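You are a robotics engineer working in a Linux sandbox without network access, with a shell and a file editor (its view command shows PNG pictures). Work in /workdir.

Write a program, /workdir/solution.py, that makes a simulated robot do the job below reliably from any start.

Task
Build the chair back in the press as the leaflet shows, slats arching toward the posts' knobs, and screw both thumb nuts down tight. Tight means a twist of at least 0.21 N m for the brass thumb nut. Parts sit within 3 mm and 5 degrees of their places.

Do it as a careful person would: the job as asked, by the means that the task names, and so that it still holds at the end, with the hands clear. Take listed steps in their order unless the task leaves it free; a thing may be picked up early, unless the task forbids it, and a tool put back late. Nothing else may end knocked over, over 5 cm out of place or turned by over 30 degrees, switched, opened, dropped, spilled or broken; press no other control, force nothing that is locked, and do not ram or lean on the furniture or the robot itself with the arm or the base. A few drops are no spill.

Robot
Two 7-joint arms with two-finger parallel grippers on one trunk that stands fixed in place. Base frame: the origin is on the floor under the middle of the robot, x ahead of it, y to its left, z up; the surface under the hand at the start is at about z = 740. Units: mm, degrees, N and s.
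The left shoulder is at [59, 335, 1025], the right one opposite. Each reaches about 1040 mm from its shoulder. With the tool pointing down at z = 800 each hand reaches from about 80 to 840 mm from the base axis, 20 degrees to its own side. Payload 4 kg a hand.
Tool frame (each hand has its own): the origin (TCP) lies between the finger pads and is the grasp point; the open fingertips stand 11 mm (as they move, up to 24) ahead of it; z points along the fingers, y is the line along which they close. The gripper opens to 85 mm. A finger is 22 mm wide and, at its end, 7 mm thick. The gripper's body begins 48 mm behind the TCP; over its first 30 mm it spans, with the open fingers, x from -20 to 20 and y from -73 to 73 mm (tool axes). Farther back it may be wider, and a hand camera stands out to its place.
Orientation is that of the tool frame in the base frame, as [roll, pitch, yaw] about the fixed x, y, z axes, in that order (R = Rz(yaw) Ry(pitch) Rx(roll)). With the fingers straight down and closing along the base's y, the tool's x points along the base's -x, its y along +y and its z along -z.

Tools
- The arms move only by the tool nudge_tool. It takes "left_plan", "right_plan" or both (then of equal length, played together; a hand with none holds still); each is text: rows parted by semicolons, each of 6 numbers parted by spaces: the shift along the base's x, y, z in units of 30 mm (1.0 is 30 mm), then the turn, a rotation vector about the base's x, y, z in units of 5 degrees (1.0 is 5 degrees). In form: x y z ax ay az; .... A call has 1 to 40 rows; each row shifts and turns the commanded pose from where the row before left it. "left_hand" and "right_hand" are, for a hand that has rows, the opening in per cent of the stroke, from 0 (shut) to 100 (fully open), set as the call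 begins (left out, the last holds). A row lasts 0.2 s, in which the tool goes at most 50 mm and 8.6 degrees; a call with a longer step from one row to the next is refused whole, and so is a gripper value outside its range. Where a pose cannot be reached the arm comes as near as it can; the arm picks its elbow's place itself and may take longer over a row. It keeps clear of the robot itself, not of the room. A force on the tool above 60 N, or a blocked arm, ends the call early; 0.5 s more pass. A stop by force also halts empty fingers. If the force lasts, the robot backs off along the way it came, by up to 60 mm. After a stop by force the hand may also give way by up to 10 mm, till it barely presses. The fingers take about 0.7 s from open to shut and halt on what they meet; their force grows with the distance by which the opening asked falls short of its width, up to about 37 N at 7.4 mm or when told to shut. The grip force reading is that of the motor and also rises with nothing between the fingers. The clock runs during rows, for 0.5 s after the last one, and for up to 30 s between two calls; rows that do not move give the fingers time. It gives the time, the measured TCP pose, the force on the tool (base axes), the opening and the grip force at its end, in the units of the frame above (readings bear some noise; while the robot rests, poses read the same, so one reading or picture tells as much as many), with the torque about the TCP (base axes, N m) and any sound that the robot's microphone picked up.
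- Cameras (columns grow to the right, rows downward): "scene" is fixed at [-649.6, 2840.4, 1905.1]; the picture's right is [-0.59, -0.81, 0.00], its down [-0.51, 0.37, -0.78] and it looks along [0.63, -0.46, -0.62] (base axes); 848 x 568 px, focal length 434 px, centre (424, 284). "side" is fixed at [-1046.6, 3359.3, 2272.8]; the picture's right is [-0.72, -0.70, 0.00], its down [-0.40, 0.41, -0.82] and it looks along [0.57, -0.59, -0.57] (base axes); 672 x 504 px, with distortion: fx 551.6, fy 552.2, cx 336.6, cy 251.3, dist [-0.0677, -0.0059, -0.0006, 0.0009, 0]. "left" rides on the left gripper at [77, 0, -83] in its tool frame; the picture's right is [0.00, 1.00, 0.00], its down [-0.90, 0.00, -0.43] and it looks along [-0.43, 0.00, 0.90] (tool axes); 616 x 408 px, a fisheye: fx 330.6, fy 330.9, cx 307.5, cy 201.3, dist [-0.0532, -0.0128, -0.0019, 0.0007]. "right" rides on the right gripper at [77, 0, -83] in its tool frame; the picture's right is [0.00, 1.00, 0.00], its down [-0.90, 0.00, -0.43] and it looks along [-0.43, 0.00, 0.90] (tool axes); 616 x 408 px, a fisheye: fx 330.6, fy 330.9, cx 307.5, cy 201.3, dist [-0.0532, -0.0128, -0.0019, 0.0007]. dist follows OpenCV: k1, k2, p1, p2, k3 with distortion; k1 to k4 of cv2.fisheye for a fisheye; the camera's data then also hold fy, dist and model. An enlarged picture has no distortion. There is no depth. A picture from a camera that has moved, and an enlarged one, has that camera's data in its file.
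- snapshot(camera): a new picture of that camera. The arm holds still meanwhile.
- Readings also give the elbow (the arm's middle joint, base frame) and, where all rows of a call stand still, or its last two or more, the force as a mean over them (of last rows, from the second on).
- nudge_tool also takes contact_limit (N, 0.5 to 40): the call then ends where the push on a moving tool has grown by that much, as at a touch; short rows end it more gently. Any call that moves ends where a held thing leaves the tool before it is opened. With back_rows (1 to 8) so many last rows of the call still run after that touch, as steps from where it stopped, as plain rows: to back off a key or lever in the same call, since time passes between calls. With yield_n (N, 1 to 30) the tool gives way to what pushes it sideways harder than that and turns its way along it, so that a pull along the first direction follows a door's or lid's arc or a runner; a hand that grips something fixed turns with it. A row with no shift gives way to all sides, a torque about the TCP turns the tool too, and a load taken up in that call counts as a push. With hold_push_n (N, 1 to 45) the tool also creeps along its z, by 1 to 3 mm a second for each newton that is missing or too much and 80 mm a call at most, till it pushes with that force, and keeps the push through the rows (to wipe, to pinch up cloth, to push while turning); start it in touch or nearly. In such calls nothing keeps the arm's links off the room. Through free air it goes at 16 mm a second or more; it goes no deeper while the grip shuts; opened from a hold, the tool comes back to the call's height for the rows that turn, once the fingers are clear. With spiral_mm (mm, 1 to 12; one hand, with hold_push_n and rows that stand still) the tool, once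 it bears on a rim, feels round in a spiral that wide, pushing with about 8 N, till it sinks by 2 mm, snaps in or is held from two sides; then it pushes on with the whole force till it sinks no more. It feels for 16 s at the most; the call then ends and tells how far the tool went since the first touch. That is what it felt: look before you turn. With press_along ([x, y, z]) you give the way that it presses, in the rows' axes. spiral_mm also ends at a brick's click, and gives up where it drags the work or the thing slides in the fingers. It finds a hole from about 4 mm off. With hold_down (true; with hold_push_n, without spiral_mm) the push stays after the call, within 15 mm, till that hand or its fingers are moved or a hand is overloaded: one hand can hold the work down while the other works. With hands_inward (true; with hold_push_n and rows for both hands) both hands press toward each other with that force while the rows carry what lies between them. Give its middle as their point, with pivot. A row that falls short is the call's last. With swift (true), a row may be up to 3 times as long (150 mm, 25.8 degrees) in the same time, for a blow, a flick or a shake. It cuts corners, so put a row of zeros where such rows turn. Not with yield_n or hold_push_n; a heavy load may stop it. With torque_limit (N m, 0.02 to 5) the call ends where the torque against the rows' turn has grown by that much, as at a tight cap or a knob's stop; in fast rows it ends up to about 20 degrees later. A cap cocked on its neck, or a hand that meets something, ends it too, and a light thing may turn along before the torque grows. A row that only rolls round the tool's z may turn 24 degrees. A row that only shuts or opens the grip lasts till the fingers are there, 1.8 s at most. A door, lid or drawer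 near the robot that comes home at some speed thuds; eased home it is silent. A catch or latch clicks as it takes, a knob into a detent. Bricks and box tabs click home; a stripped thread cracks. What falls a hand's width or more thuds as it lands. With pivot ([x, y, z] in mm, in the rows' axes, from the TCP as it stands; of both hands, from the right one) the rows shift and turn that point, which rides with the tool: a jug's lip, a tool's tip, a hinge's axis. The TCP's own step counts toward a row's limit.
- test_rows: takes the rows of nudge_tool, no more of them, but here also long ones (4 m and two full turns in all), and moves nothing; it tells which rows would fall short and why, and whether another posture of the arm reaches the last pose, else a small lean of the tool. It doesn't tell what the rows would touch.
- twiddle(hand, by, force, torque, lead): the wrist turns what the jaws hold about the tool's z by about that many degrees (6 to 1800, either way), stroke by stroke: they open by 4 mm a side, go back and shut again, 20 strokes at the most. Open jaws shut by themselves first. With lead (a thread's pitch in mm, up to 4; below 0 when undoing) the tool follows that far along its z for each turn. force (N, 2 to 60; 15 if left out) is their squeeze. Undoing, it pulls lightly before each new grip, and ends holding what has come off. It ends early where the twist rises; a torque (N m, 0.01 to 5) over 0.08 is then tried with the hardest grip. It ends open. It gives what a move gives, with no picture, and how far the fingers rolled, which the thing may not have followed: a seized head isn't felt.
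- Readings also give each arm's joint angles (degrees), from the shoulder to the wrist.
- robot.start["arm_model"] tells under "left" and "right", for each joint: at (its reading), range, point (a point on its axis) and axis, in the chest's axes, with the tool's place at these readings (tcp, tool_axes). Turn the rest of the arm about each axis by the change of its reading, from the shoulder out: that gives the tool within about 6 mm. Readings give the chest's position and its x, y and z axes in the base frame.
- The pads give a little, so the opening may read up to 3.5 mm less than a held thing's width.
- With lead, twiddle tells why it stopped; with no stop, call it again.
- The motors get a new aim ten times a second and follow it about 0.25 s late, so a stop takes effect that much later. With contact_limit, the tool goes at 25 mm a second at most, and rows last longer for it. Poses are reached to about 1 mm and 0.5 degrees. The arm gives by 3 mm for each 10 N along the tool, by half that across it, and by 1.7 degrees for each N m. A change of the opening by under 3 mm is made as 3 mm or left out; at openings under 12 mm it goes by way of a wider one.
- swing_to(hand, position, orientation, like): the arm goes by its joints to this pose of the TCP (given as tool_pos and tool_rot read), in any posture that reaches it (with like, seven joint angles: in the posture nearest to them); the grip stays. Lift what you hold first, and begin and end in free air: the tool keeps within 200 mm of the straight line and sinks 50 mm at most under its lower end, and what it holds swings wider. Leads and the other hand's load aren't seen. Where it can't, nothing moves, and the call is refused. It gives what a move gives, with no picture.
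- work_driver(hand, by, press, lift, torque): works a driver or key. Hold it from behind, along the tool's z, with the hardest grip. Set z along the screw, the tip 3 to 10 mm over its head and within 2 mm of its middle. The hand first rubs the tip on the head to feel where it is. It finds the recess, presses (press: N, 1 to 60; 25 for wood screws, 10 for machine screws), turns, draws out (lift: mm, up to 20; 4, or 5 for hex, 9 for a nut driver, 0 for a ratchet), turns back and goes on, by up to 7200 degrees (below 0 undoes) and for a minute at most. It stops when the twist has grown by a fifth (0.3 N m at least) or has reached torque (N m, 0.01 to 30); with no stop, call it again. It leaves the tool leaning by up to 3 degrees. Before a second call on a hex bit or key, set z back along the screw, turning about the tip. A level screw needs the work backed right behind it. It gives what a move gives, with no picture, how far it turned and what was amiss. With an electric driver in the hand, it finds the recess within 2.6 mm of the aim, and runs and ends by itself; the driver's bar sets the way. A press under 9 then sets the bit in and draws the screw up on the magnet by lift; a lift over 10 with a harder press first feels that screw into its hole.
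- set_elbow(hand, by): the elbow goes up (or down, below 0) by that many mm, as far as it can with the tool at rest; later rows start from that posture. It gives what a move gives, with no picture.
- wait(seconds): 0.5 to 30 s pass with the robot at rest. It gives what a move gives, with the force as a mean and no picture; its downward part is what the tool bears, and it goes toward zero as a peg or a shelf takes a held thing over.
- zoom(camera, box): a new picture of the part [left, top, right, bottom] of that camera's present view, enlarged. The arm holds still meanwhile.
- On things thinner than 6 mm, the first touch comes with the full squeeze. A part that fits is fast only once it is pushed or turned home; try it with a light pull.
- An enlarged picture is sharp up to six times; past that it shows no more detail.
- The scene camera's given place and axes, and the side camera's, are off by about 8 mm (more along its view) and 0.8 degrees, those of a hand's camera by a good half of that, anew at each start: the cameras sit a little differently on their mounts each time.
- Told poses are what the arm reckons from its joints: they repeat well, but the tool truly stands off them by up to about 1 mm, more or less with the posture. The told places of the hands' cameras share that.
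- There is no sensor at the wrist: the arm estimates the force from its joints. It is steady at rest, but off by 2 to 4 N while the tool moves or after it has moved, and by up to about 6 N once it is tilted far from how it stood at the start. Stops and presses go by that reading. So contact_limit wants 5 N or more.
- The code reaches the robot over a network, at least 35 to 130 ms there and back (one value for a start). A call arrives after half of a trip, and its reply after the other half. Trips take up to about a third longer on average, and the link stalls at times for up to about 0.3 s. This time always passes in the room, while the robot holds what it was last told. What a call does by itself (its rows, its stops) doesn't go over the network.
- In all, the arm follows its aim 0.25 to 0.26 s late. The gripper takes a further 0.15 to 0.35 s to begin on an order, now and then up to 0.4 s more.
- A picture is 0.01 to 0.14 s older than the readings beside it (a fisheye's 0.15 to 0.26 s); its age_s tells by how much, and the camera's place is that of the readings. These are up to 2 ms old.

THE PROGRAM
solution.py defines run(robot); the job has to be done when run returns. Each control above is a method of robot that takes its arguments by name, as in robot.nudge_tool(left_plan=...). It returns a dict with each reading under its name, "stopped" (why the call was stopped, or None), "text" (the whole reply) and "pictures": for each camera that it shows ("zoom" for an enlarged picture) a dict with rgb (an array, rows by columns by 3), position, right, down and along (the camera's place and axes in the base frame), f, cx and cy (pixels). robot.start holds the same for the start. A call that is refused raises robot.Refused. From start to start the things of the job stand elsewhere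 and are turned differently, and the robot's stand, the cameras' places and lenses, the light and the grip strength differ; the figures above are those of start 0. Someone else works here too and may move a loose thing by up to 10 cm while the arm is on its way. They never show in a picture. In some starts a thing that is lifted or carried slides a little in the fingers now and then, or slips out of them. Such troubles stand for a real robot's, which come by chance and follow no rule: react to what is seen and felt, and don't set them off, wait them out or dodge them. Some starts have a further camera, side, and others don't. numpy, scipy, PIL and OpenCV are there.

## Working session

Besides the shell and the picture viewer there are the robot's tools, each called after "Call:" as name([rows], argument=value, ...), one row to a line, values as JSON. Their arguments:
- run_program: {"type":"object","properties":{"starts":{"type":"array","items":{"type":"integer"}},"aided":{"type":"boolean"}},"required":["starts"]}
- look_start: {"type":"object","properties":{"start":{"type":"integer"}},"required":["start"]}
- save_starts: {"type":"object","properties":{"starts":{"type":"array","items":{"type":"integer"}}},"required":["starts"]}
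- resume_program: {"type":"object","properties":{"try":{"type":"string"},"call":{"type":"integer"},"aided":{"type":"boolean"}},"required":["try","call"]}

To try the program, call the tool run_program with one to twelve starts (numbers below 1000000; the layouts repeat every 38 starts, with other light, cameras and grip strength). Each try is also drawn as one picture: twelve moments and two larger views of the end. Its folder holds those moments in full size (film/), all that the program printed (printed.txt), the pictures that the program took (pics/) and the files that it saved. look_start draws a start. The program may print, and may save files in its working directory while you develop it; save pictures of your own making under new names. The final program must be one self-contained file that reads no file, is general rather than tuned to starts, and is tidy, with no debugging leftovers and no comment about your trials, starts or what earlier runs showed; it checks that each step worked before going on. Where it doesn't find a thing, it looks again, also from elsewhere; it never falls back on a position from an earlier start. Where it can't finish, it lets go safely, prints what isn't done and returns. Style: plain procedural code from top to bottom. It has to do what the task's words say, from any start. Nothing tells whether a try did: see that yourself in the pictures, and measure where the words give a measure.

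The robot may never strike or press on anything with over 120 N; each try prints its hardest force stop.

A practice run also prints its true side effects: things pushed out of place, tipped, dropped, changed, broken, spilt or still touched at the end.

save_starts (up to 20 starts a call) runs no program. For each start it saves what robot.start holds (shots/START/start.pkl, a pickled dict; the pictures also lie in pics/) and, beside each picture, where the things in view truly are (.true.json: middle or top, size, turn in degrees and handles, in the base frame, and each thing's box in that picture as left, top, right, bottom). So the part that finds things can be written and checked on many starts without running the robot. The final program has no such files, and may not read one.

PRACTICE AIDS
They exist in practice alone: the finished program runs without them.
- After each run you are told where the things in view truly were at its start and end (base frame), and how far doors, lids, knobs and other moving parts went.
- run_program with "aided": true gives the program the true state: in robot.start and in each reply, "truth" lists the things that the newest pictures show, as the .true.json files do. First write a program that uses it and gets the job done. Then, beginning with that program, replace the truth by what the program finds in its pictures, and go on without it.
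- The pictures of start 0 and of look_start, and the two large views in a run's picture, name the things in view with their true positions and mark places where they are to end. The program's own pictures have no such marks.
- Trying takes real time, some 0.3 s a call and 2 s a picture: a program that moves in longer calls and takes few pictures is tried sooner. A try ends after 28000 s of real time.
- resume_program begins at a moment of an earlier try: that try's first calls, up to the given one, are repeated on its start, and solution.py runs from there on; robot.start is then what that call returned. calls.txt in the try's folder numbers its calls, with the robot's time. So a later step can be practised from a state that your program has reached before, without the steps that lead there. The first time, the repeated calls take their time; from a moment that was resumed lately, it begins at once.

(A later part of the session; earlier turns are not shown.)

```bash
cd /workdir && cat src/h_survey.py
```

```text
# ---------------------------------------------------------------- the survey

WAYS = np.eye(6)
BENCH = (280, -600), (950, 560)
VIEWS = [("left", (-280, 40, 200, 480), (-0.35, -0.1, 1)), ("right", (-300, -40, -260, 260), (-0.1, -0.1, 1)),
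         ("right", (-330, 110, -470, -170), (-0.25, 0.25, 1)), ("right", (-40, 150, -450, 0), (-0.2, 0, 1)),
         ("left", (-330, -40, -150, 400), (0, 0.3, 1)), ("left", (-100, 150, 0, 500), (-0.3, 0, 1))]
RIDERS = {f"{kind} {k}": ("rack", shift(x, 55 * (k - 1), 78)) for kind, x in (("rung", -32.8), ("slat", 32.8)) for k in range(3)}
RIDERS.update({f"washer {k}": ("rest", shift(70 * k - 35, 0, 16.5)) for k in range(2)})      # what stands on what
NAMES = ["rack", "bar", "post 0", "post 1", "rest", "saddle 0", "saddle 1", "nut 0", "nut 1", *RIDERS]
LAST_SEEN = {}      # name -> the last pose of a thing that went astray
FALLEN = set()      # the kinds of parts that may lie upset, or on other things


def hand_for(y):
    return "left" if y > 0 else "right"


def close_up(hand, name, pose):
    return enlarge(hand, in_sight(hand, part_of(name), pose, things_but(name)))


def on_table(spread, angle):
    """The ways in which a thing that stands on something level may be off."""
    return WAYS[[0, 1, 5]] * np.array([[spread], [spread], [angle]])


def across_view(shot, point, spread):
    """The two shifts that a picture shows well."""
    ray = unit(point - camera_of(shot)[:3, 3])
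    aside = unit(np.cross(ray, camera_of(shot)[:3, 1]))
    return np.c_[[aside, np.cross(ray, aside)], np.zeros((2, 3))] * spread


def centre_camera(hand, shots, spread):
    """Find where a camera sits on its mount from pictures of its own open fingers."""
    axes = (shots[0]["tool"] @ LENS[hand]["mount"])[:3, :3].T
    bare = [dict(shot, arms=shot["arms"][:0]) for shot in shots]
    pose = fit(PARTS["fingers"], shots[0]["tool"], bare, np.c_[axes, np.zeros((3, 3))] * np.array(spread)[:, None])[0]
    MOUNT_ERROR[hand][:3] += axes @ (shots[0]["tool"] - pose)[:3, 3]


def calibrate(finger_shots, press_shots):
    """Fit the press's place and both cameras' mounts together; each picture may be off a little by itself."""
    press = THINGS["press"]
    slips = [fit(PARTS["press"], press, [shot], across_view(shot, press[:3, 3], 9), scanned=2)[0] - press
             for shot in press_shots]
    state = np.r_[MOUNT_ERROR["right"], MOUNT_ERROR["left"], np.zeros(3), np.array(slips)[:, :3, 3].ravel()]
    spread = np.r_[np.tile([6, 6, 6, 0.5, 0.5, 0.5], 2), 30, 30, 5, np.full(3 * len(slips), 0.4)]
    for width in (1.5, 1.0, 0.7, 0.5, 0.4, 0.3):
        normal, pull = np.diag(1 / spread ** 2), -state / spread ** 2
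        for k, shot in enumerate(press_shots + finger_shots):
            mount = 6 * HANDS.index(shot["hand"])
            if k < len(slips):
                thing, pose = PARTS["press"], nudged(press, state[12:15] @ on_table(1, 1) + state[15 + 3 * k:][:3] @ WAYS[:3])
                ways = zip([12, 13, 14, *range(15 + 3 * k, 18 + 3 * k)], WAYS[[0, 1, 5, 0, 1, 2]])
            else:
                thing, pose, ways, shot = PARTS["fingers"], shot["tool"], [], dict(shot, arms=shot["arms"][:0])
            profile = edge_profiles(thing, pose, shot, (), 4.0)
            if profile:
                slope = np.zeros((len(profile["local"]), len(state)))
                for column, way in ways:
                    slope[:, column] = offsets_of(profile, nudged(pose, 0.01 * way)) * 100
                for column, way in enumerate(WAYS, mount):
                    slope[:, column] = offsets_of(profile, pose, MOUNT_ERROR[shot["hand"]] + 0.01 * way) * 100
                way, weight = pull_of(profile, np.zeros(len(slope)), width * (1 if k < len(slips) else 0.4))
                normal, pull = normal + slope.T @ (slope * weight[:, None]), pull + slope.T @ (way * weight)
        state = state + np.linalg.solve(normal, pull)
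        MOUNT_ERROR.update(right=state[:6], left=state[6:12])
    THINGS["press"] = nudged(press, state[12:15] @ on_table(1, 1))


def find_press():
    """Find the press, and learn from it and from the fingers how the cameras truly sit."""
    wide, fingers = [], []
    for hand in HANDS:
        AIM[hand], shot = tool(hand), first_shot(hand)
        centre_camera(hand, [shot], (9, 9, 14))
        points = PARTS["fingers"]["points"]
        close = [zoomed for side in (1, -1) for zoomed in enlarge(hand, apply(tool(hand), points[points[:, 1] * side > 0]), 4)]
        centre_camera(hand, close, (2.5, 2.5, 4))
        wide, fingers = wide + [shot], fingers + close
    THINGS["press"] = next(spot("press", wide, *BENCH, [], 0))
    for _ in range(4):
        guess, close = THINGS["press"], []
        for hand, toward in itertools.product(HANDS, ((-0.5, 0.6, 1), (-0.3, -0.1, 1))):
            half = apply(guess, box(-40, 40, -60 * SIDE[hand], 270 * SIDE[hand], 0, 30))
            if look_at(hand, half, np.multiply(toward, (1, SIDE[hand], 1)), 360):
                wide.append(snapshot(hand))
                close += enlarge(hand, half)
        THINGS["press"] = next(spot("press", wide, *BENCH, [], 0.55), guess)
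        if close and THINGS["press"] is not guess and size(gap(guess, THINGS["press"])[:3]) < 25:
            for _ in range(2):
                calibrate(fingers, close)
            corners = apply(THINGS["press"], [(45, -480, 0), (280, 180, 0)])[:, :2]
            THINGS["leaflet"] = next(spot("leaflet", wide, *corners, things_but(), 0))
            return
        wide = wide[-4:]
    raise Trouble("did not find the press")


def loaded(name):
    """A thing's shape together with the parts that still ride on it."""
    riders = [(part_of(rider), pose) for rider, (carrier, pose) in RIDERS.items() if carrier == name]
    return joined([(part_of(name), np.eye(4))] + riders)


def riders_of(name):
    return [rider for rider, (carrier, _) in RIDERS.items() if carrier == name]


def note(name, pose):
    THINGS[name] = pose
    THINGS.update({rider: pose @ RIDERS[rider][1] for rider in riders_of(name)})


def forget(name):
    for each in [name] + riders_of(name):
        LAST_SEEN[each] = THINGS.pop(each)


def missing():
    return [name for name in NAMES if name not in THINGS and name not in RIDERS]


def vacant(place):
    """Whether a place lies on the bench and is not taken by anything known."""
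    x, y, _ = apply(inv(THINGS["press"]), place[:3, 3])
    return -345 < x < 260 and y > -490 and room_for(place[None, None, :3, 3], np.zeros(1), solid_blocks())[0] > 8


def fits_at(hand, name, stance, place, ways, others):
    """Closer pictures of a place where an outline was spotted, and fits of a thing that lies there in each of the ways.

    The best fit comes first. A long outline may be well off along its length."""
    thing, slide = loaded(name), 36 if span_of(name) > 150 else 6
    shots = enlarge(hand, np.vstack([apply(place @ way, thing["points"][::7]) for way in ways]), slide / 2 + 6)
    free = on_table(6, min(15, 2 * OUTLINES[stance].step))
    free[:2, :3] = slide * place[:3, 0], 6 * place[:3, 1]
    return shots, sorted((fit(thing, place @ way, shots, free, others) for way in ways), key=lambda result: -result[2])


def recognise(hand, name, place):
    """The pose of a thing whose outline seems to lie at a place, if a closer look bears that out."""
    thing, whole, ways = loaded(name), planned_shot(hand), LYING[kind_of(name)]
    points = np.vstack([apply(place @ way, thing["points"][::7]) for way in ways])
    eye = camera_of(whole)[:3, 3]
    if (in_picture(whole, points) & ~behind(points, eye, whole["arms"])).mean() < 0.9:
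        return None
    if hidden(points, eye, things_but()).mean() > 0.35:
        return None
    pose, sure, _ = fits_at(hand, name, kind_of(name), place, ways, things_but())[1][0]
    return pose if sure > SURE else None


def survey():
    """Find the things that are laid out as usual, from one viewpoint after another, first round where they were."""
    views = [(hand, apply(THINGS["press"], box(*area, 0, 0)), toward, 480) for hand, area, toward in VIEWS] * 3
    for x, y in [LAST_SEEN[name][:2, 3] for name in missing() if name in LAST_SEEN][:1]:
        views.insert(0, (hand_for(y), box(-110, 110, -110, 110, 0, 0) + (x, y, TABLE), (-0.2, 0, 1), 400))
    shots = []
    for count, (hand, points, toward, distance) in enumerate(views):
        names = [name for name in missing() if kind_of(name) in set(LYING) - FALLEN]
        if not names:
            return
        if count > len(VIEWS):
            toward = toward + CHANCE.normal(0, 0.35, 3) * (1, 1, 0)
            park(OTHER[hand])
        if not look_at(hand, points, toward, distance):
            continue
        shots = shots[-2:] + [snapshot(hand)]
        low, high = points.min(axis=0)[:2] - 200, points.max(axis=0)[:2] + 200
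        for kind in dict.fromkeys(kind_of(name) for name in names):
            wanted = [name for name in names if kind_of(name) == kind]
            if kind in ("rest", "saddle", "nut") and count < len(VIEWS) and {"bar", "post 0", "post 1"} & set(missing()):
                break
            for place in itertools.islice(filter(vacant, spot(kind, shots, low, high, things_but())), len(wanted) + 1):
                pose = recognise(hand, wanted[0], place) if wanted else None
                if pose is not None:
                    note(wanted.pop(0), pose)


def look_for(name, pose, shots):
    """A part's pose in the pictures, if it is seen at about the given one; else None."""
    def ways(spread):
        return WAYS * np.array([[4], [4], [spread]] + [[min(8, 200 / span_of(name))]] * 3)

    pose, sure, evidence = fit_near_or_far(part_of(name), pose, shots, ways, things_but(name))
    return pose if sure > SURE - 0.1 * (evidence > 80) else None


def known_at(name, pose):
    """Whether another part of the same kind is known to be at about this pose."""
    return any(kind_of(other) == kind_of(name) and size(gap(pose, THINGS[other])[:3]) < 5 for other in THINGS)


def glimpse(hand, name, stance, place):
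    """The evidence for a fallen part at a place in closer pictures, its likeliest poses there, and those pictures."""
    shots, fits = fits_at(hand, name, stance, place, stances_of(name)[stance], ())
    return fits[0][2], [pose for pose, _, _ in fits[:4]], shots


def examine(hand, name, place, poses, shots):
    """Look at a glimpsed part from another side, which tells how high and how tilted it lies; its pose, or None."""
    thing, ray = part_of(name), unit(camera_of(shots[0])[:3, 3] - place[:3, 3])
    points = np.vstack([apply(shift(*rise * ray) @ pose, thing["points"][::15]) for pose in poses for rise in (0, 30)])
    sides = place[:3, :3] @ ring(1, 1, sides=8).T
    for side in sorted(sides.T, key=lambda side: unit(side) @ ray + abs(side @ place[:3, 0]) / 4 + side[0] / 5):
        if look_at(hand, points, side, 280) and unit(camera_of(planned_shot(hand))[:3, 3] - place[:3, 3]) @ ray < 0.87:
            break
    shots, results = shots + enlarge(hand, points), []
    along = unit(place[:3, 0] - (place[:3, 0] @ ray) * ray)
    axes = np.array([along, np.cross(ray, along), ray])
    shifts, turns = np.c_[axes, np.zeros((3, 3))], np.c_[np.zeros((3, 3)), axes]
    tilt = min(25, 1500 / span_of(name))
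    for flat in poses:
        pose = fit(thing, shift(*15 * ray) @ flat, shots, [20 * shifts[2], tilt * turns[1], 25 * turns[0]])[0]
        fine = np.vstack([4 * shifts[:2], tilt / 4 * turns[1:], 2 * shifts[2], 6 * turns[0]])
        pose, sure, evidence = fit(thing, pose, shots, fine, things_but())
        points = apply(pose, thing["points"])
        possible = (points[:, 2].min() > TABLE - 7 and room_for(points[None], np.zeros(len(points)), solid_blocks()) > -5
                    and not known_at(name, pose))
        lies_flat = place[2, 3] == TABLE and pose[2, 3] < flat[2, 3] + 4
        results.append((evidence, sure > SURE and possible, flat if lies_flat else pose))
    _, good, pose = max(results, key=lambda result: result[0])
    return pose if good else None


def look_round(name, pose):
    """Look with both hands for a part that may sit askew at about a pose; gives its pose, or None."""
    thing, shots = part_of(name), []
    for hand in sorted(HANDS, key=lambda hand: -SIDE[hand] * pose[1, 3]):
        if watch(hand, far_end(name, pose, hand), (-0.8, 0.7, 1)):
            shots += enlarge(hand, in_sight(hand, thing, pose, things_but(name)), 20)
    spokes = thing["points"] @ pose[:3, :3].T
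    steps = np.array([260 / np.linalg.norm(np.cross(spokes, axis), axis=1).max() for axis in np.eye(3)])
    tilts = np.array(sorted(itertools.product(range(-6, 7), range(-6, 7), [0]), key=size)) * steps
    ways = WAYS * np.r_[9, 9, 14, steps / 2][:, None]
    fits = [fit(thing, nudged(pose, np.r_[0, 0, 0, tilt]), shots, ways, things_but(name))
            for tilt in tilts[np.linalg.norm(tilts, axis=1) < 26][:35]]
    pose, sure, _ = max(fits, key=lambda result: result[2])
    return pose if sure > SURE else None


def look_about(hand, name, middle):
    """Look for a fallen part round a point, on the table or at that point's height; gives its pose, or None."""
    shots, corners, glimpses = [snapshot(hand)], (middle[:2] - (200, 280), middle[:2] + (200, 280)), []
    for stance in stances_of(name):
        places = list(itertools.islice(spot(stance, shots, *corners, things_but(), 0.4, True, middle[2]), 30))
        count = 1 if stance != kind_of(name) else 3
        places = places[:count] + list(filter(vacant, places[count:]))[:count]
        glimpses += [(place, *glimpse(hand, name, stance, place)) for place in places]
    glimpses = [each for each in glimpses if each[1] > 10 and not known_at(name, each[2][0])]
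    for place, _, poses, shots in sorted(glimpses, key=lambda each: -each[1])[:4]:
        pose = examine(hand, name, place, poses, shots)
        if pose is not None:
            return pose
    return None


def hunt(name):
    """Find a part that may have fallen: in a place that it was near, then farther and farther round that."""
    press, last = THINGS["press"], LAST_SEEN.get(name, THINGS["press"])
    places = [press @ step.place for step in STEPS if step.kind == kind_of(name) and not part_at(step)]
    places = [place for place in places if size(gap(place, last)[:2]) < 45] + [last] * (name in LAST_SEEN)
    pose = look_round(name, places[0]) if places else None
    below = np.r_[last[:2, 3], TABLE]
    middles = [(x, y, 0) for x in (-260, -100, 60) for y in range(-380, 521, 225)]
    top = max((apply(THINGS[each], part_of(each)["points"])[:, 2].max() for each in BUILT), default=TABLE)
    middles += [(0, y, top - TABLE - 12) for y in (-130, 130) if top > TABLE]
    middles = sorted(apply(press, middles), key=lambda middle: size((middle - below)[:2]))
    for count, middle in enumerate([below] * 2 + middles * 2):
        hand = hand_for(middle[1] + CHANCE.normal(0, 100))
        toward = (-0.2, 0, 1) + CHANCE.normal(0, 0.3 * (count > 0), 3) * (1, 1, 0)
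        if pose is None and park(OTHER[hand]) and look_at(hand, middle + box(-90, 90, -130, 130, 0, 0), toward, 400):
            pose = look_about(hand, name, middle)
    if pose is None:
        raise Trouble(f"did not find a {kind_of(name)}")
    note(name, pose)


def dark_holes(pose, shots):
    """How many of a post's six holes show darker than the wood on either side of them; too few count as none."""
    points = apply(pose, [[(x + step, 0, 13.5) for step in (0, -22, 22)] for x in RUNG_HOLES + SLAT_SLOTS])
    dark = np.zeros(len(points), bool)
    for shot in shots:
        view = unit(camera_of(shot)[:3, 3] - points[:, 0])
        seen = in_picture(shot, points).all(axis=1) & (view @ pose[:3, 2] > 0.3)
        columns, rows = project(shot, points[seen]).round().astype(int).transpose(2, 0, 1)
        tone = shot["tone"][rows, columns].mean(axis=2)
        dark[seen] |= tone[:, 0] < tone[:, 1:].min(axis=1) - 0.3
    return dark.sum() * (dark.sum() > 3)


def look_over(name):
    """Look at a post from both sides, to make sure which face has the holes and which end the knob.

    Where no holes are seen, they face down."""
    pose, hand = THINGS[name], hand_for(THINGS[name][1, 3])
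    poses = [pose @ shift(-17) @ turn(z=z) @ turn(x=x) @ shift(17) for z in (0, 180) for x in range(0, 360, 90)]
    points, worth = apply(pose, box(-241, 207, -14, 14, -14, 14)), np.zeros(len(poses))
    for side in (1, -1):
        if look_at(hand, points, UP + 0.7 * side * np.cross(UP, pose[:3, 0]), 380):
            shots = enlarge(hand, np.vstack([apply(each, PARTS["post"]["points"][::7]) for each in poses[::4]]))
            fits = [fit(PARTS["post"], each, shots, on_table(5, 1), things_but(name)) for each in poses]
            worth += [evidence + 40 * dark_holes(each, shots) - 30 * each[2, 2] for each, _, evidence in fits]
    THINGS[name] = poses[np.argmax(worth)]


def search():
    """Find all things whose places are not known."""
    posts = [name for name in missing() if kind_of(name) == "post"]
    survey()
    for name in missing():
        if kind_of(name) not in UPSET:
            raise Trouble(f"did not find the {kind_of(name)} that holds small parts")
        hunt(name)
    for name in posts:
        look_over(name)
```

```bash
cd /workdir && cat src/i_carry.py
```

```text
# ---------------------------------------------------------------- taking a part

BUILT = {}      # name -> step, for the parts that are in their places
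HELD = {}       # the plan for the part that is in a hand
PEEK = 25.0     # how far above the start of its last descent a part is held while it is measured


def still_there(name, hand, point):
    """Measure a loose part's pose anew by what a hand sees of it round a point; tells whether it is still there."""
    for each in [RIDERS[name][0], name] if name in RIDERS else [name]:
        thing, others = loaded(each), things_but(each, *riders_of(each))
        if each not in RIDERS:
            points = in_sight(hand, thing, THINGS[each], others)
            shots = enlarge(hand, points[np.linalg.norm(points - point, axis=1) < 290])
        spread = 1.5 if each in RIDERS else 6
        ways = on_table(spread, min(15, 50 * spread / span_of(each)))
        pose, sure, evidence = fit(thing, THINGS[each], shots, ways, others)
        if sure < SURE - 0.07 and evidence < 25:
            forget(each)
            RIDERS.pop(each, None)
            return False
        note(each, pose)
    return True


def plan_drag(name):
    """The hand, the tool's pose on a part's top and the shift that bring the part where there is more room."""
    thing, pose, blocks = part_of(name), THINGS[name], blocks_but(name)
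    points = apply(pose, thing["points"][::3])
    top, rim = np.r_[pose[:2, 3], points[:, 2].max()], points[points[:, 2] > TABLE + 2.5]
    shifts, walls = np.vstack([ring(length, 0) for length in (15, 28)]), blocks[1:]
    spare = np.array([room_for(rim + share * shifts[:, None], np.zeros(len(rim)), walls)
                      for share in (0, 0.15, 0.4, 0.7, 1)])
    middle = apply(THINGS["press"], (-190, 0, 0))[:2]
    worth = np.minimum(spare[-1], 45) - np.linalg.norm(top[:2] + shifts[:, :2] - middle, axis=1) / 4
    worth[spare.min(axis=0) < min(spare[0, 0] - 0.3, 3)] = -np.inf
    step, options = shifts[np.argmax(worth)], []
    for hand, heading, pitch in itertools.product(HANDS, range(-180, 180, 15), (0, 10, 20, 30, 40)):
        touch = aim(top, heading, pitch) @ shift(x=10 * (pitch > 0), z=-fingertip(0))
        poses = np.array([shift(*share * step) @ touch for share in (0, 0.5, 1)] + [touch @ shift(z=-BACK_OFF)])
        if np.isfinite(worth.max()) and 270 < stretch(hand, poses).min() and stretch(hand, poses).max() < 725:
            cost = pitch / 10 - min(hand_room(shift(z=8) @ poses, 0, walls).min(), 10) + facing(hand, poses)[0]
            options.append((cost + max(0, -SIDE[hand] * top[1]) / 100, hand, poses[0]))
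    for _, hand, touch in sorted(options, key=lambda option: option[0])[:25]:
        path = [touch @ shift(z=-BACK_OFF), shift(z=8) @ touch, shift(*step + 8 * UP) @ touch]
        if np.isfinite(best_track(hand, path, 0, blocks)[0]):
            return hand, path, step
    raise Trouble(f"found no way to take a {kind_of(name)}")


def drag(name):
    """Draw a part that cannot be gripped where it lies into the open, with the fingertips pressed on its top."""
    hand, path, step = plan_drag(name)
    go(hand, path, 0, name)
    grip(hand, 0)
    move(hand, path[1:2], 80)
    move(hand, [shift(z=-12) @ AIM[hand]], 10, contact_limit=5)
    move(hand, [], rest=3, hold_push_n=8, press_along=[0, 0, -1])
    move(hand, [shift(*step) @ AIM[hand]], 20, hold_push_n=8, press_along=[0, 0, -1])
    AIM[hand] = tool(hand)
    move(hand, [shift(z=15) @ AIM[hand], shift(z=15) @ AIM[hand] @ shift(z=-BACK_OFF)], 100)
    forget(name)


def close_on(name, hand, path, width, wide):
    """Bring the open fingers round a part along a path and shut them; gives how the part lay off its known place."""
    before, other, eyes = THINGS[name], OTHER[hand], [(hand, path[1][:3, 3])]
    track, end = go(hand, path, wide, name), far_end(name, before, other)
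    if span_of(name) > 100 and watch(other, end, CHANCE.normal((0, 0.5, 1), (0.2, 0.1, 0)), track[::2]):
        eyes.insert(0, (other, end + 100 * unit(end - before[:3, 3])))
    grip(hand, wide)
    if not all(still_there(name, *eye) for eye in eyes):
        raise Trouble(f"the {kind_of(name)} is not where it was")
    thin = apply(before, part_of(name)["points"])[:, 2].max() < TABLE + 8
    pick = shift(z=-1.5 * thin) @ THINGS[name] @ inv(before) @ path[1]
    move_exactly(hand, pick @ shift(z=-45), 50)
    blocked = move(hand, [AIM[hand] @ shift(z=45)], 25, contact_limit=10) and size(gap(tool(hand), pick)[:3]) > 2.5
    if not blocked:
        grip(hand, 0)
    if blocked or not -4 < opening(hand) - width < 2.5:
        grip(hand, wide)
        move(hand, [AIM[hand] @ shift(z=-BACK_OFF)], 100)
        for each in set(NAMES) & set(THINGS) - set(BUILT) - set(RIDERS):
            if size(gap(THINGS[each], before)[:3]) < 200:
                forget(each)
        raise Trouble(f"could not get hold of the {kind_of(name)}")
    return THINGS[name] @ inv(before)


def roll_over(name, hand, path, after):
    """Tip a long part over an edge, so that it comes to rest on its next face."""
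    width = ROLLS[kind_of(name)].width
    offset = close_on(name, hand, path, width, width + 7)
    move(hand, [offset @ pose for pose in path[2:-1]], 15, rest=2)
    grip(hand, width + 7)
    move(hand, [offset @ path[-1]], 60)
    THINGS[name] = offset @ after
    FALLEN.add(kind_of(name))


def take(plan):
    """Pick up a part as planned."""
    name, hand, balls = plan["name"], plan["hand"], part_of(plan["name"])["balls"]
    close_on(name, hand, pick_path(plan["pick"]), plan["width"], plan["pick width"])
    LOAD[hand] = np.c_[apply(plan["held"], balls[:, :3]), balls[:, 3]]
    HELD.update(plan, origin=THINGS[name], seat=RIDERS.pop(name, None))
    TURNING.pop(name, None)
    forget(name)
    move(hand, [shift(z=LIFT) @ AIM[hand]], 80)
    keep_hold()


def holding():
    return opening(HELD["hand"]) > HELD["width"] - 4.5


def keep_hold():
    if not holding():
        raise Trouble(f"the {kind_of(HELD['name'])} slipped out of the fingers")


# ---------------------------------------------------------------- putting a part in its place


def landmarks(step, point):
    """The edges of what has been built, round a point, by which a step's part is lined up."""
    return joined([(part_of(name), shift(*-point) @ THINGS[name])
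                   for name in ["press", *BUILT] if kind_of(name) in step.marks], step.radius)


def peeks(step, hover, point):
    """Tool poses above the hover pose, those first from which the part in the hand hides least of its place."""
    hand, name = HELD["hand"], HELD["name"]
    poses = np.array([shift(*offset) @ hover for offset in [PEEK * UP, *ring(32, PEEK, sides=8)]])
    marks, blocks = landmarks(step, point), blocks_but()
    seen = [len(in_sight(hand, marks, shift(*point), things_but() + [(part_of(name), pose @ HELD["held"])], pose))
            for pose in poses] * np.r_[1.2, np.ones(8)]
    spare = np.minimum(room_for(carried(poses, LOAD[hand]), LOAD[hand][:, 3], blocks),
                       hand_room(poses, opening(hand), blocks))
    return [poses[k] for k in np.argsort(-seen) if spare[k] > min(10, spare[0] - 1)]


def bearings(step, hand, point):
    """How far the things round a point stand off their places as a hand's camera sees them, and its pictures."""
    held = part_of(HELD["name"]), tool(HELD["hand"]) @ HELD["held"]
    marks, others = landmarks(step, point), things_but() + [held]
    own = in_sight(hand, *held, things_but())
    own = own[np.linalg.norm(own - point, axis=1) < 190]
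    shots = enlarge(hand, np.vstack([in_sight(hand, marks, shift(*point), others), own]))
    ways = WAYS[[0, 1, 2, 5]] * np.array([[4], [4], [1], [0.5]])
    found, sure, evidence = fit(marks, shift(*point), shots, ways, others, scanned=2)
    if step.kind == "saddle":
        found[1, 3] = point[1]
    return found @ shift(*-point) if sure > SURE - 0.07 and evidence > 5 else np.eye(4), shots


def measure_hold(shots):
    """Fit the held part to the pictures, and note how it sits in the hand; tells whether that could be made out."""
    hand, name = HELD["hand"], HELD["name"]
    pose, (x, y, z) = tool(hand) @ HELD["held"], tool(hand)[:3, :3].T

    def ways(slide):
        spins = min(3 * slide, 100 * slide / span_of(name)) * y, 0.6 * x, 0.6 * z
        turns = [np.r_[np.cross(np.radians(spin), pose[:3, 3] - tool(hand)[:3, 3]), spin] for spin in spins]
        return [np.r_[slide * x, 0, 0, 0], np.r_[slide * z, 0, 0, 0], *turns, np.r_[0.5 * y, 0, 0, 0]]

    found, sure, _ = fit_near_or_far(part_of(name), pose, shots, ways, things_but())
    if sure > SURE - 0.12:
        HELD["held"] = inv(tool(hand)) @ found
    return sure > SURE - 0.12


def pictures_of(name, pose, eyes):
    """Pictures of a part; `eyes` gives for each hand the point to look round and the correction of its camera."""
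    shots = []
    for hand, (point, correction) in eyes.items():
        points = in_sight(hand, part_of(name), inv(correction) @ pose, things_but(name))
        shots += [dict(shot, told=correction @ shot["told"])
                  for shot in enlarge(hand, points[np.linalg.norm(points - point, axis=1) < 190], 14)]
    return shots


def sits(name, pose, goal, sideways):
    """Whether a part is down at its goal, the right way round, and no more than so far to the side."""
    step = gap(goal, alike_nearest(name, pose, goal))
    across = np.ptp(apply(goal, part_of(name)["points"])[:, :2], axis=0)
    rise = step[2] + np.radians(np.abs(step[4:2:-1]) @ across / 2)
    return -7 < rise < 5 and size(step[:2]) < sideways and size(step[3:5]) < 8 and abs(step[5]) < 20


def circling(start, end, radii, rows):
    """Poses from one to another that go round in small level ellipses on the way."""
    return [nudged(start, gap(start, end) * k / rows) if k in (0, rows) else
            shift(*radii * ring(min(1, k / 4, (rows - k) / 4), 0, sides=6)[k % 6, :2])
            @ nudged(start, gap(start, end) * k / rows) for k in range(rows + 1)]


def sink(hand, descent, wobble, force):
    """Lower the tool; past the mouth of a hole it goes round in small circles, or a tenon would stick on the chamfer."""
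    top = AIM[hand]
    circles = circling(shift(z=-4) @ top, shift(z=-11) @ top, wobble, 35) if wobble else []
    move(hand, [*circles, shift(z=-descent - 2) @ top], 25, rest=1, contact_limit=force)


def line_up(step, goal, attempt):
    """Bring the held part over its goal and measure both; gives where the goal is seen, and the cameras that watch."""
    hand, other, name = HELD["hand"], OTHER[HELD["hand"]], HELD["name"]
    point = np.r_[goal[:2, 3], apply(goal, part_of(name)["points"])[:, 2].min()]
    way, width, blocks = place_path(goal @ inv(HELD["held"]), step.descent), HELD["place width"], blocks_but()
    spots = [pose for pose in peeks(step, way[0], point) if np.isfinite(best_track(hand, [pose] + way, width, blocks)[0])]
    peek = spots[attempt % len(spots)] if spots else way[0]
    if attempt and can_follow(hand, [peek] + way, width, blocks):
        move(hand, [peek], 80, rest=1)
        track = joints(hand)[None]
    else:
        track = go(hand, [peek] + way, width, name)
    keep_hold()
    if step.after_audit and (attempt or NOW.pop("heard", None)):
        audit(other)
    end = far_end(name, goal, other)
    own = unit((camera_of(planned_shot(hand))[:3, 3] - end) * (1, SIDE[other], 0))
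    sides = sorted(ring(1, 0.75)[8:14], key=lambda side: abs(own @ side) + abs(side.sum() - 0.75) / 3)
    watched = (span_of(name) > 25 or attempt) and any(watch(other, end, side, track[::2])
                                                      for side in np.roll(sides, -attempt, 0)[::2])
    offset, shots = bearings(step, hand, point)
    eyes = {hand: (point, np.eye(4))}
    if watched:
        theirs, more = bearings(step, other, end)
        eyes[other] = end, offset @ inv(theirs)
        shots += [dict(shot, told=eyes[other][1] @ shot["told"]) for shot in more]
    return measure_hold(shots), offset, eyes


def slide_on(goal, eyes):
    """Work the bar onto both rods and down them; tells whether it got there, or else brings it up again.

    While one end is caught on a rod's tip the bar tips in the fingers; it is then levelled and tried anew. A bar
    that is held leaning goes only a little way on, and slides down by itself when it is let go."""
    hand, ways = HELD["hand"], WAYS[[2, 3, 0, 1, 5]] * np.array([[3], [4], [2], [1.5], [0.5]])
    level = shift(z=-3) @ AIM[hand] @ HELD["held"]
    for reach in (2.5, 3.5, 4.5):
        for depth, radii, rows, force in ((15, (reach, 1.3), 56, 30), (37, 0.8, 36, 22)):
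            move(hand, circling(AIM[hand], shift(z=-depth) @ AIM[hand], radii, rows), 25, rest=2, contact_limit=force)
            pose = tool(hand) @ HELD["held"]
            found = fit(PARTS["bar"], pose, pictures_of("bar", pose, eyes), ways, things_but(), scanned=2)[0]
            HELD["held"] = inv(tool(hand)) @ nudged(pose, gap(pose, found) * (0, 0, 1, 1, 0, 0))
            rise = apply(found, [(x, 0, 0) for x in RODS])[:, 2].max() - goal[2, 3]
            if not holding() or rise < (39 if abs(goal[2, 2]) < 0.997 else 14):
                return True
            if rise > 39:
                break
        move(hand, circling(AIM[hand], level @ inv(HELD["held"]), 0.8, 36), 25, rest=1)
    return False


def goes_in(step, goal, eyes, attempt):
    """Lower the held part from above its goal; tells whether it came down there."""
    hand, name = HELD["hand"], HELD["name"]
    if step.kind == "bar":
        return slide_on(goal, eyes)
    sink(hand, step.descent, step.wobble, 9 + 2 * attempt)
    if not holding():
        return True
    measure_hold(pictures_of(name, tool(hand) @ HELD["held"], eyes))
    return sits(name, tool(hand) @ HELD["held"], goal, 6)


def put(step):
    """Lower the held part into its place, lined up by what the cameras see, and let go of it there."""
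    hand, name, goal = HELD["hand"], HELD["name"], HELD["goal"]
    for attempt in range(5):
        measured, offset, eyes = line_up(step, goal, attempt)
        if measured or attempt > 1:
            hover = shift(z=step.descent) @ offset @ goal @ inv(HELD["held"])
            move_exactly(hand, hover, span_of(name))
            if goes_in(step, offset @ goal, eyes, attempt):
                break
            move(hand, [shift(z=hover[2, 3] + PEEK - AIM[hand][2, 3]) @ AIM[hand]], 50, rest=1)
    else:
        raise Trouble(f"the {kind_of(name)} would not go into its place")
    let_go(HELD["place width"])
    LAST_SEEN[name] = goal = alike_nearest(name, THINGS["press"] @ step.place, goal)
    pose = look_for(name, offset @ goal, pictures_of(name, offset @ goal, eyes))
    if pose is not None and sits(name, pose, offset @ goal, 4):
        THINGS[name], BUILT[name] = goal, step
    else:
        FALLEN.add(step.kind)


def let_go(width):
    hand = HELD["hand"]
    grip(hand, width)
    LOAD[hand] = NOTHING
    HELD.clear()
    move(hand, [AIM[hand] @ shift(z=-BACK_OFF)], 100, rest=1)


def on_press(name, pose):
    """Whether a part at this pose is in the way of what is built on the press."""
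    x, y, z = apply(inv(THINGS["press"]) @ pose, part_of(name)["points"]).T
    return ((np.abs(x) < 32) & (np.abs(y) < 270) & (z > 45)).any()


def way_down(goal):
    """The tool's path for laying the held part down at a pose; its last few millimetres are left to the touch."""
    return place_path(shift(z=8) @ goal @ inv(HELD["held"]), LIFT - 8)


def set_down(goal, width):
    """Lay the held part down at a pose on the table, or stand it where it stood."""
    hand, name = HELD["hand"], HELD["name"]
    go(hand, way_down(goal), width, name)
    keep_hold()
    move_exactly(hand, shift(z=20) @ goal @ inv(HELD["held"]), span_of(name))
    sink(hand, 22, 1.5 * (goal[2, 3] > TABLE + 50), 6)
    THINGS[name] = goal
    let_go(width)


def put_back():
    """Put the held part back where it was, or else anywhere on the table."""
    hand, name, width, origin, seat = (HELD[key] for key in ("hand", "name", "pick width", "origin", "seat"))
    keep_hold()
    move(hand, [shift(z=LIFT) @ AIM[hand]], 80)
    goals = [origin] * (not on_press(name, origin)) + [goal for way in ways_of(name) for goal in stopovers(name, way)]
    for goal in goals:
        if best_track(hand, way_down(goal), width, blocks_but())[1] is not None:
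            set_down(goal, width)
            if seat and goal is origin:
                RIDERS[name] = seat
            return
    raise Trouble(f"found no place to lay a {kind_of(name)} down")


def free_hand():
    """After a mishap, put the held part down, or note where it fell."""
    hand, name = HELD["hand"], HELD["name"]
    try:
        put_back()
    except Trouble:
        if holding():
            move(hand, [shift(z=TABLE - AIM[hand][2, 3]) @ AIM[hand]], 25, contact_limit=6)
        pose = tool(hand) @ HELD["held"]
        if size(gap(pose, HELD["origin"])[:3]) > LIFT + 5:
            LAST_SEEN[name] = pose
        FALLEN.add(kind_of(name))
        let_go(HELD["pick width"])


def audit(hand):
    """Look over the chair's parts that have been placed; one that is not seen in its place counts as astray."""
    names = [name for name in BUILT if kind_of(name) in ("post", "rung", "slat", "saddle")]
    points = apply(THINGS["press"], box(-15, 15, -200, 180, 30, 200))
    for toward in ((-1, 0.25 * SIDE[hand], 0.7), (-1, -0.3 * SIDE[hand], 1.2)):
        if names and look_at(hand, points, toward, 400):
            poses = [look_for(name, THINGS[name], close_up(hand, name, THINGS[name])) for name in names]
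            names = [name for name, pose in zip(names, poses) if pose is None or not sits(name, pose, THINGS[name], 6)]
    for name in names:
        FALLEN.add(BUILT.pop(name).kind)
        forget(name)
    if names:
        raise Trouble(f"a {kind_of(names[0])} is not in its place")


def part_at(step):
    return next((name for name, each in BUILT.items() if each is step), None)


def loose(kind=None):
    return [name for name in NAMES if name not in BUILT and kind in (None, kind_of(name))]


def take_stock(step):
    """Count as built what sits in a place as high as the step's; if that stays empty, what is higher has to come off."""
    for each in STEPS:
        place, rise = THINGS["press"] @ each.place, (each.place - step.place)[2, 3]
        for name in loose(each.kind):
            if abs(rise) < 1 and not part_at(each) and sits(name, THINGS[name], place, 5):
                THINGS[name], BUILT[name] = alike_nearest(name, place, THINGS[name]), each
    if not part_at(step):
        higher = [name for name, each in BUILT.items() if (each.place - step.place)[2, 3] > 1]
        if any(TURNING[name]["sunk"] > 0.5 for name in higher if name in TURNING):
            raise Trouble(f"a {step.kind} is out of its place under the nuts")
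        for name in higher:
            del BUILT[name]


def goal_of(step, name):
    """The pose to which a part is brought; the bar leans if the arms are too short to hold it level over the rods."""
    goal = shift(z=step.fall) @ THINGS["press"] @ step.place
    for lean in (0, 6, 9, 12, 14) if step.kind == "bar" else ():
        leaning = nudged(goal, np.array([-lean / 10, 0, 0, 0, -lean, 0]))
        if choose_grasp(name, leaning, leaning, step.descent + PEEK, part_of(name)["grasps"]):
            return leaning
    return goal


def install(step):
    """Put a part in a step's place, or else move one that is in the way, or that cannot be taken there as it lies."""
    astray = sorted((name for name in loose() if on_press(name, THINGS[name])), key=lambda name: THINGS[name][2, 3])
    names = astray[-1:] or loose(step.kind)
    own = next(each for each in [step] + STEPS if each.kind == kind_of(names[0]) and not part_at(each))
    goal, drop = goal_of(own, names[0]), own.descent + PEEK
    if own is step:
        plans = [choose_grasp(name, THINGS[name], goal, drop, part_of(name)["grasps"]) for name in names]
        plans = [plan for plan in plans if plan] or [plan_move(name, THINGS[name], goal, drop) for name in names]
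        if any(plans):
            take(min(filter(None, plans), key=lambda plan: plan["cost"]))
            return put(step)
    name = min(names, key=lambda name: round(upset(name, THINGS[name], goal) / 45) + CHANCE.random())
    if roll := plan_roll(name, THINGS[name], goal, drop):
        roll_over(name, *roll)
    elif plan := plan_stopover(name, goal, drop):
        take(plan)
        set_down(plan["goal"], plan["place width"])
    elif THINGS[name][2, 3] < TABLE + 16:
        drag(name)
    else:
        raise Trouble(f"found no way to take a {own.kind} to its place")
```

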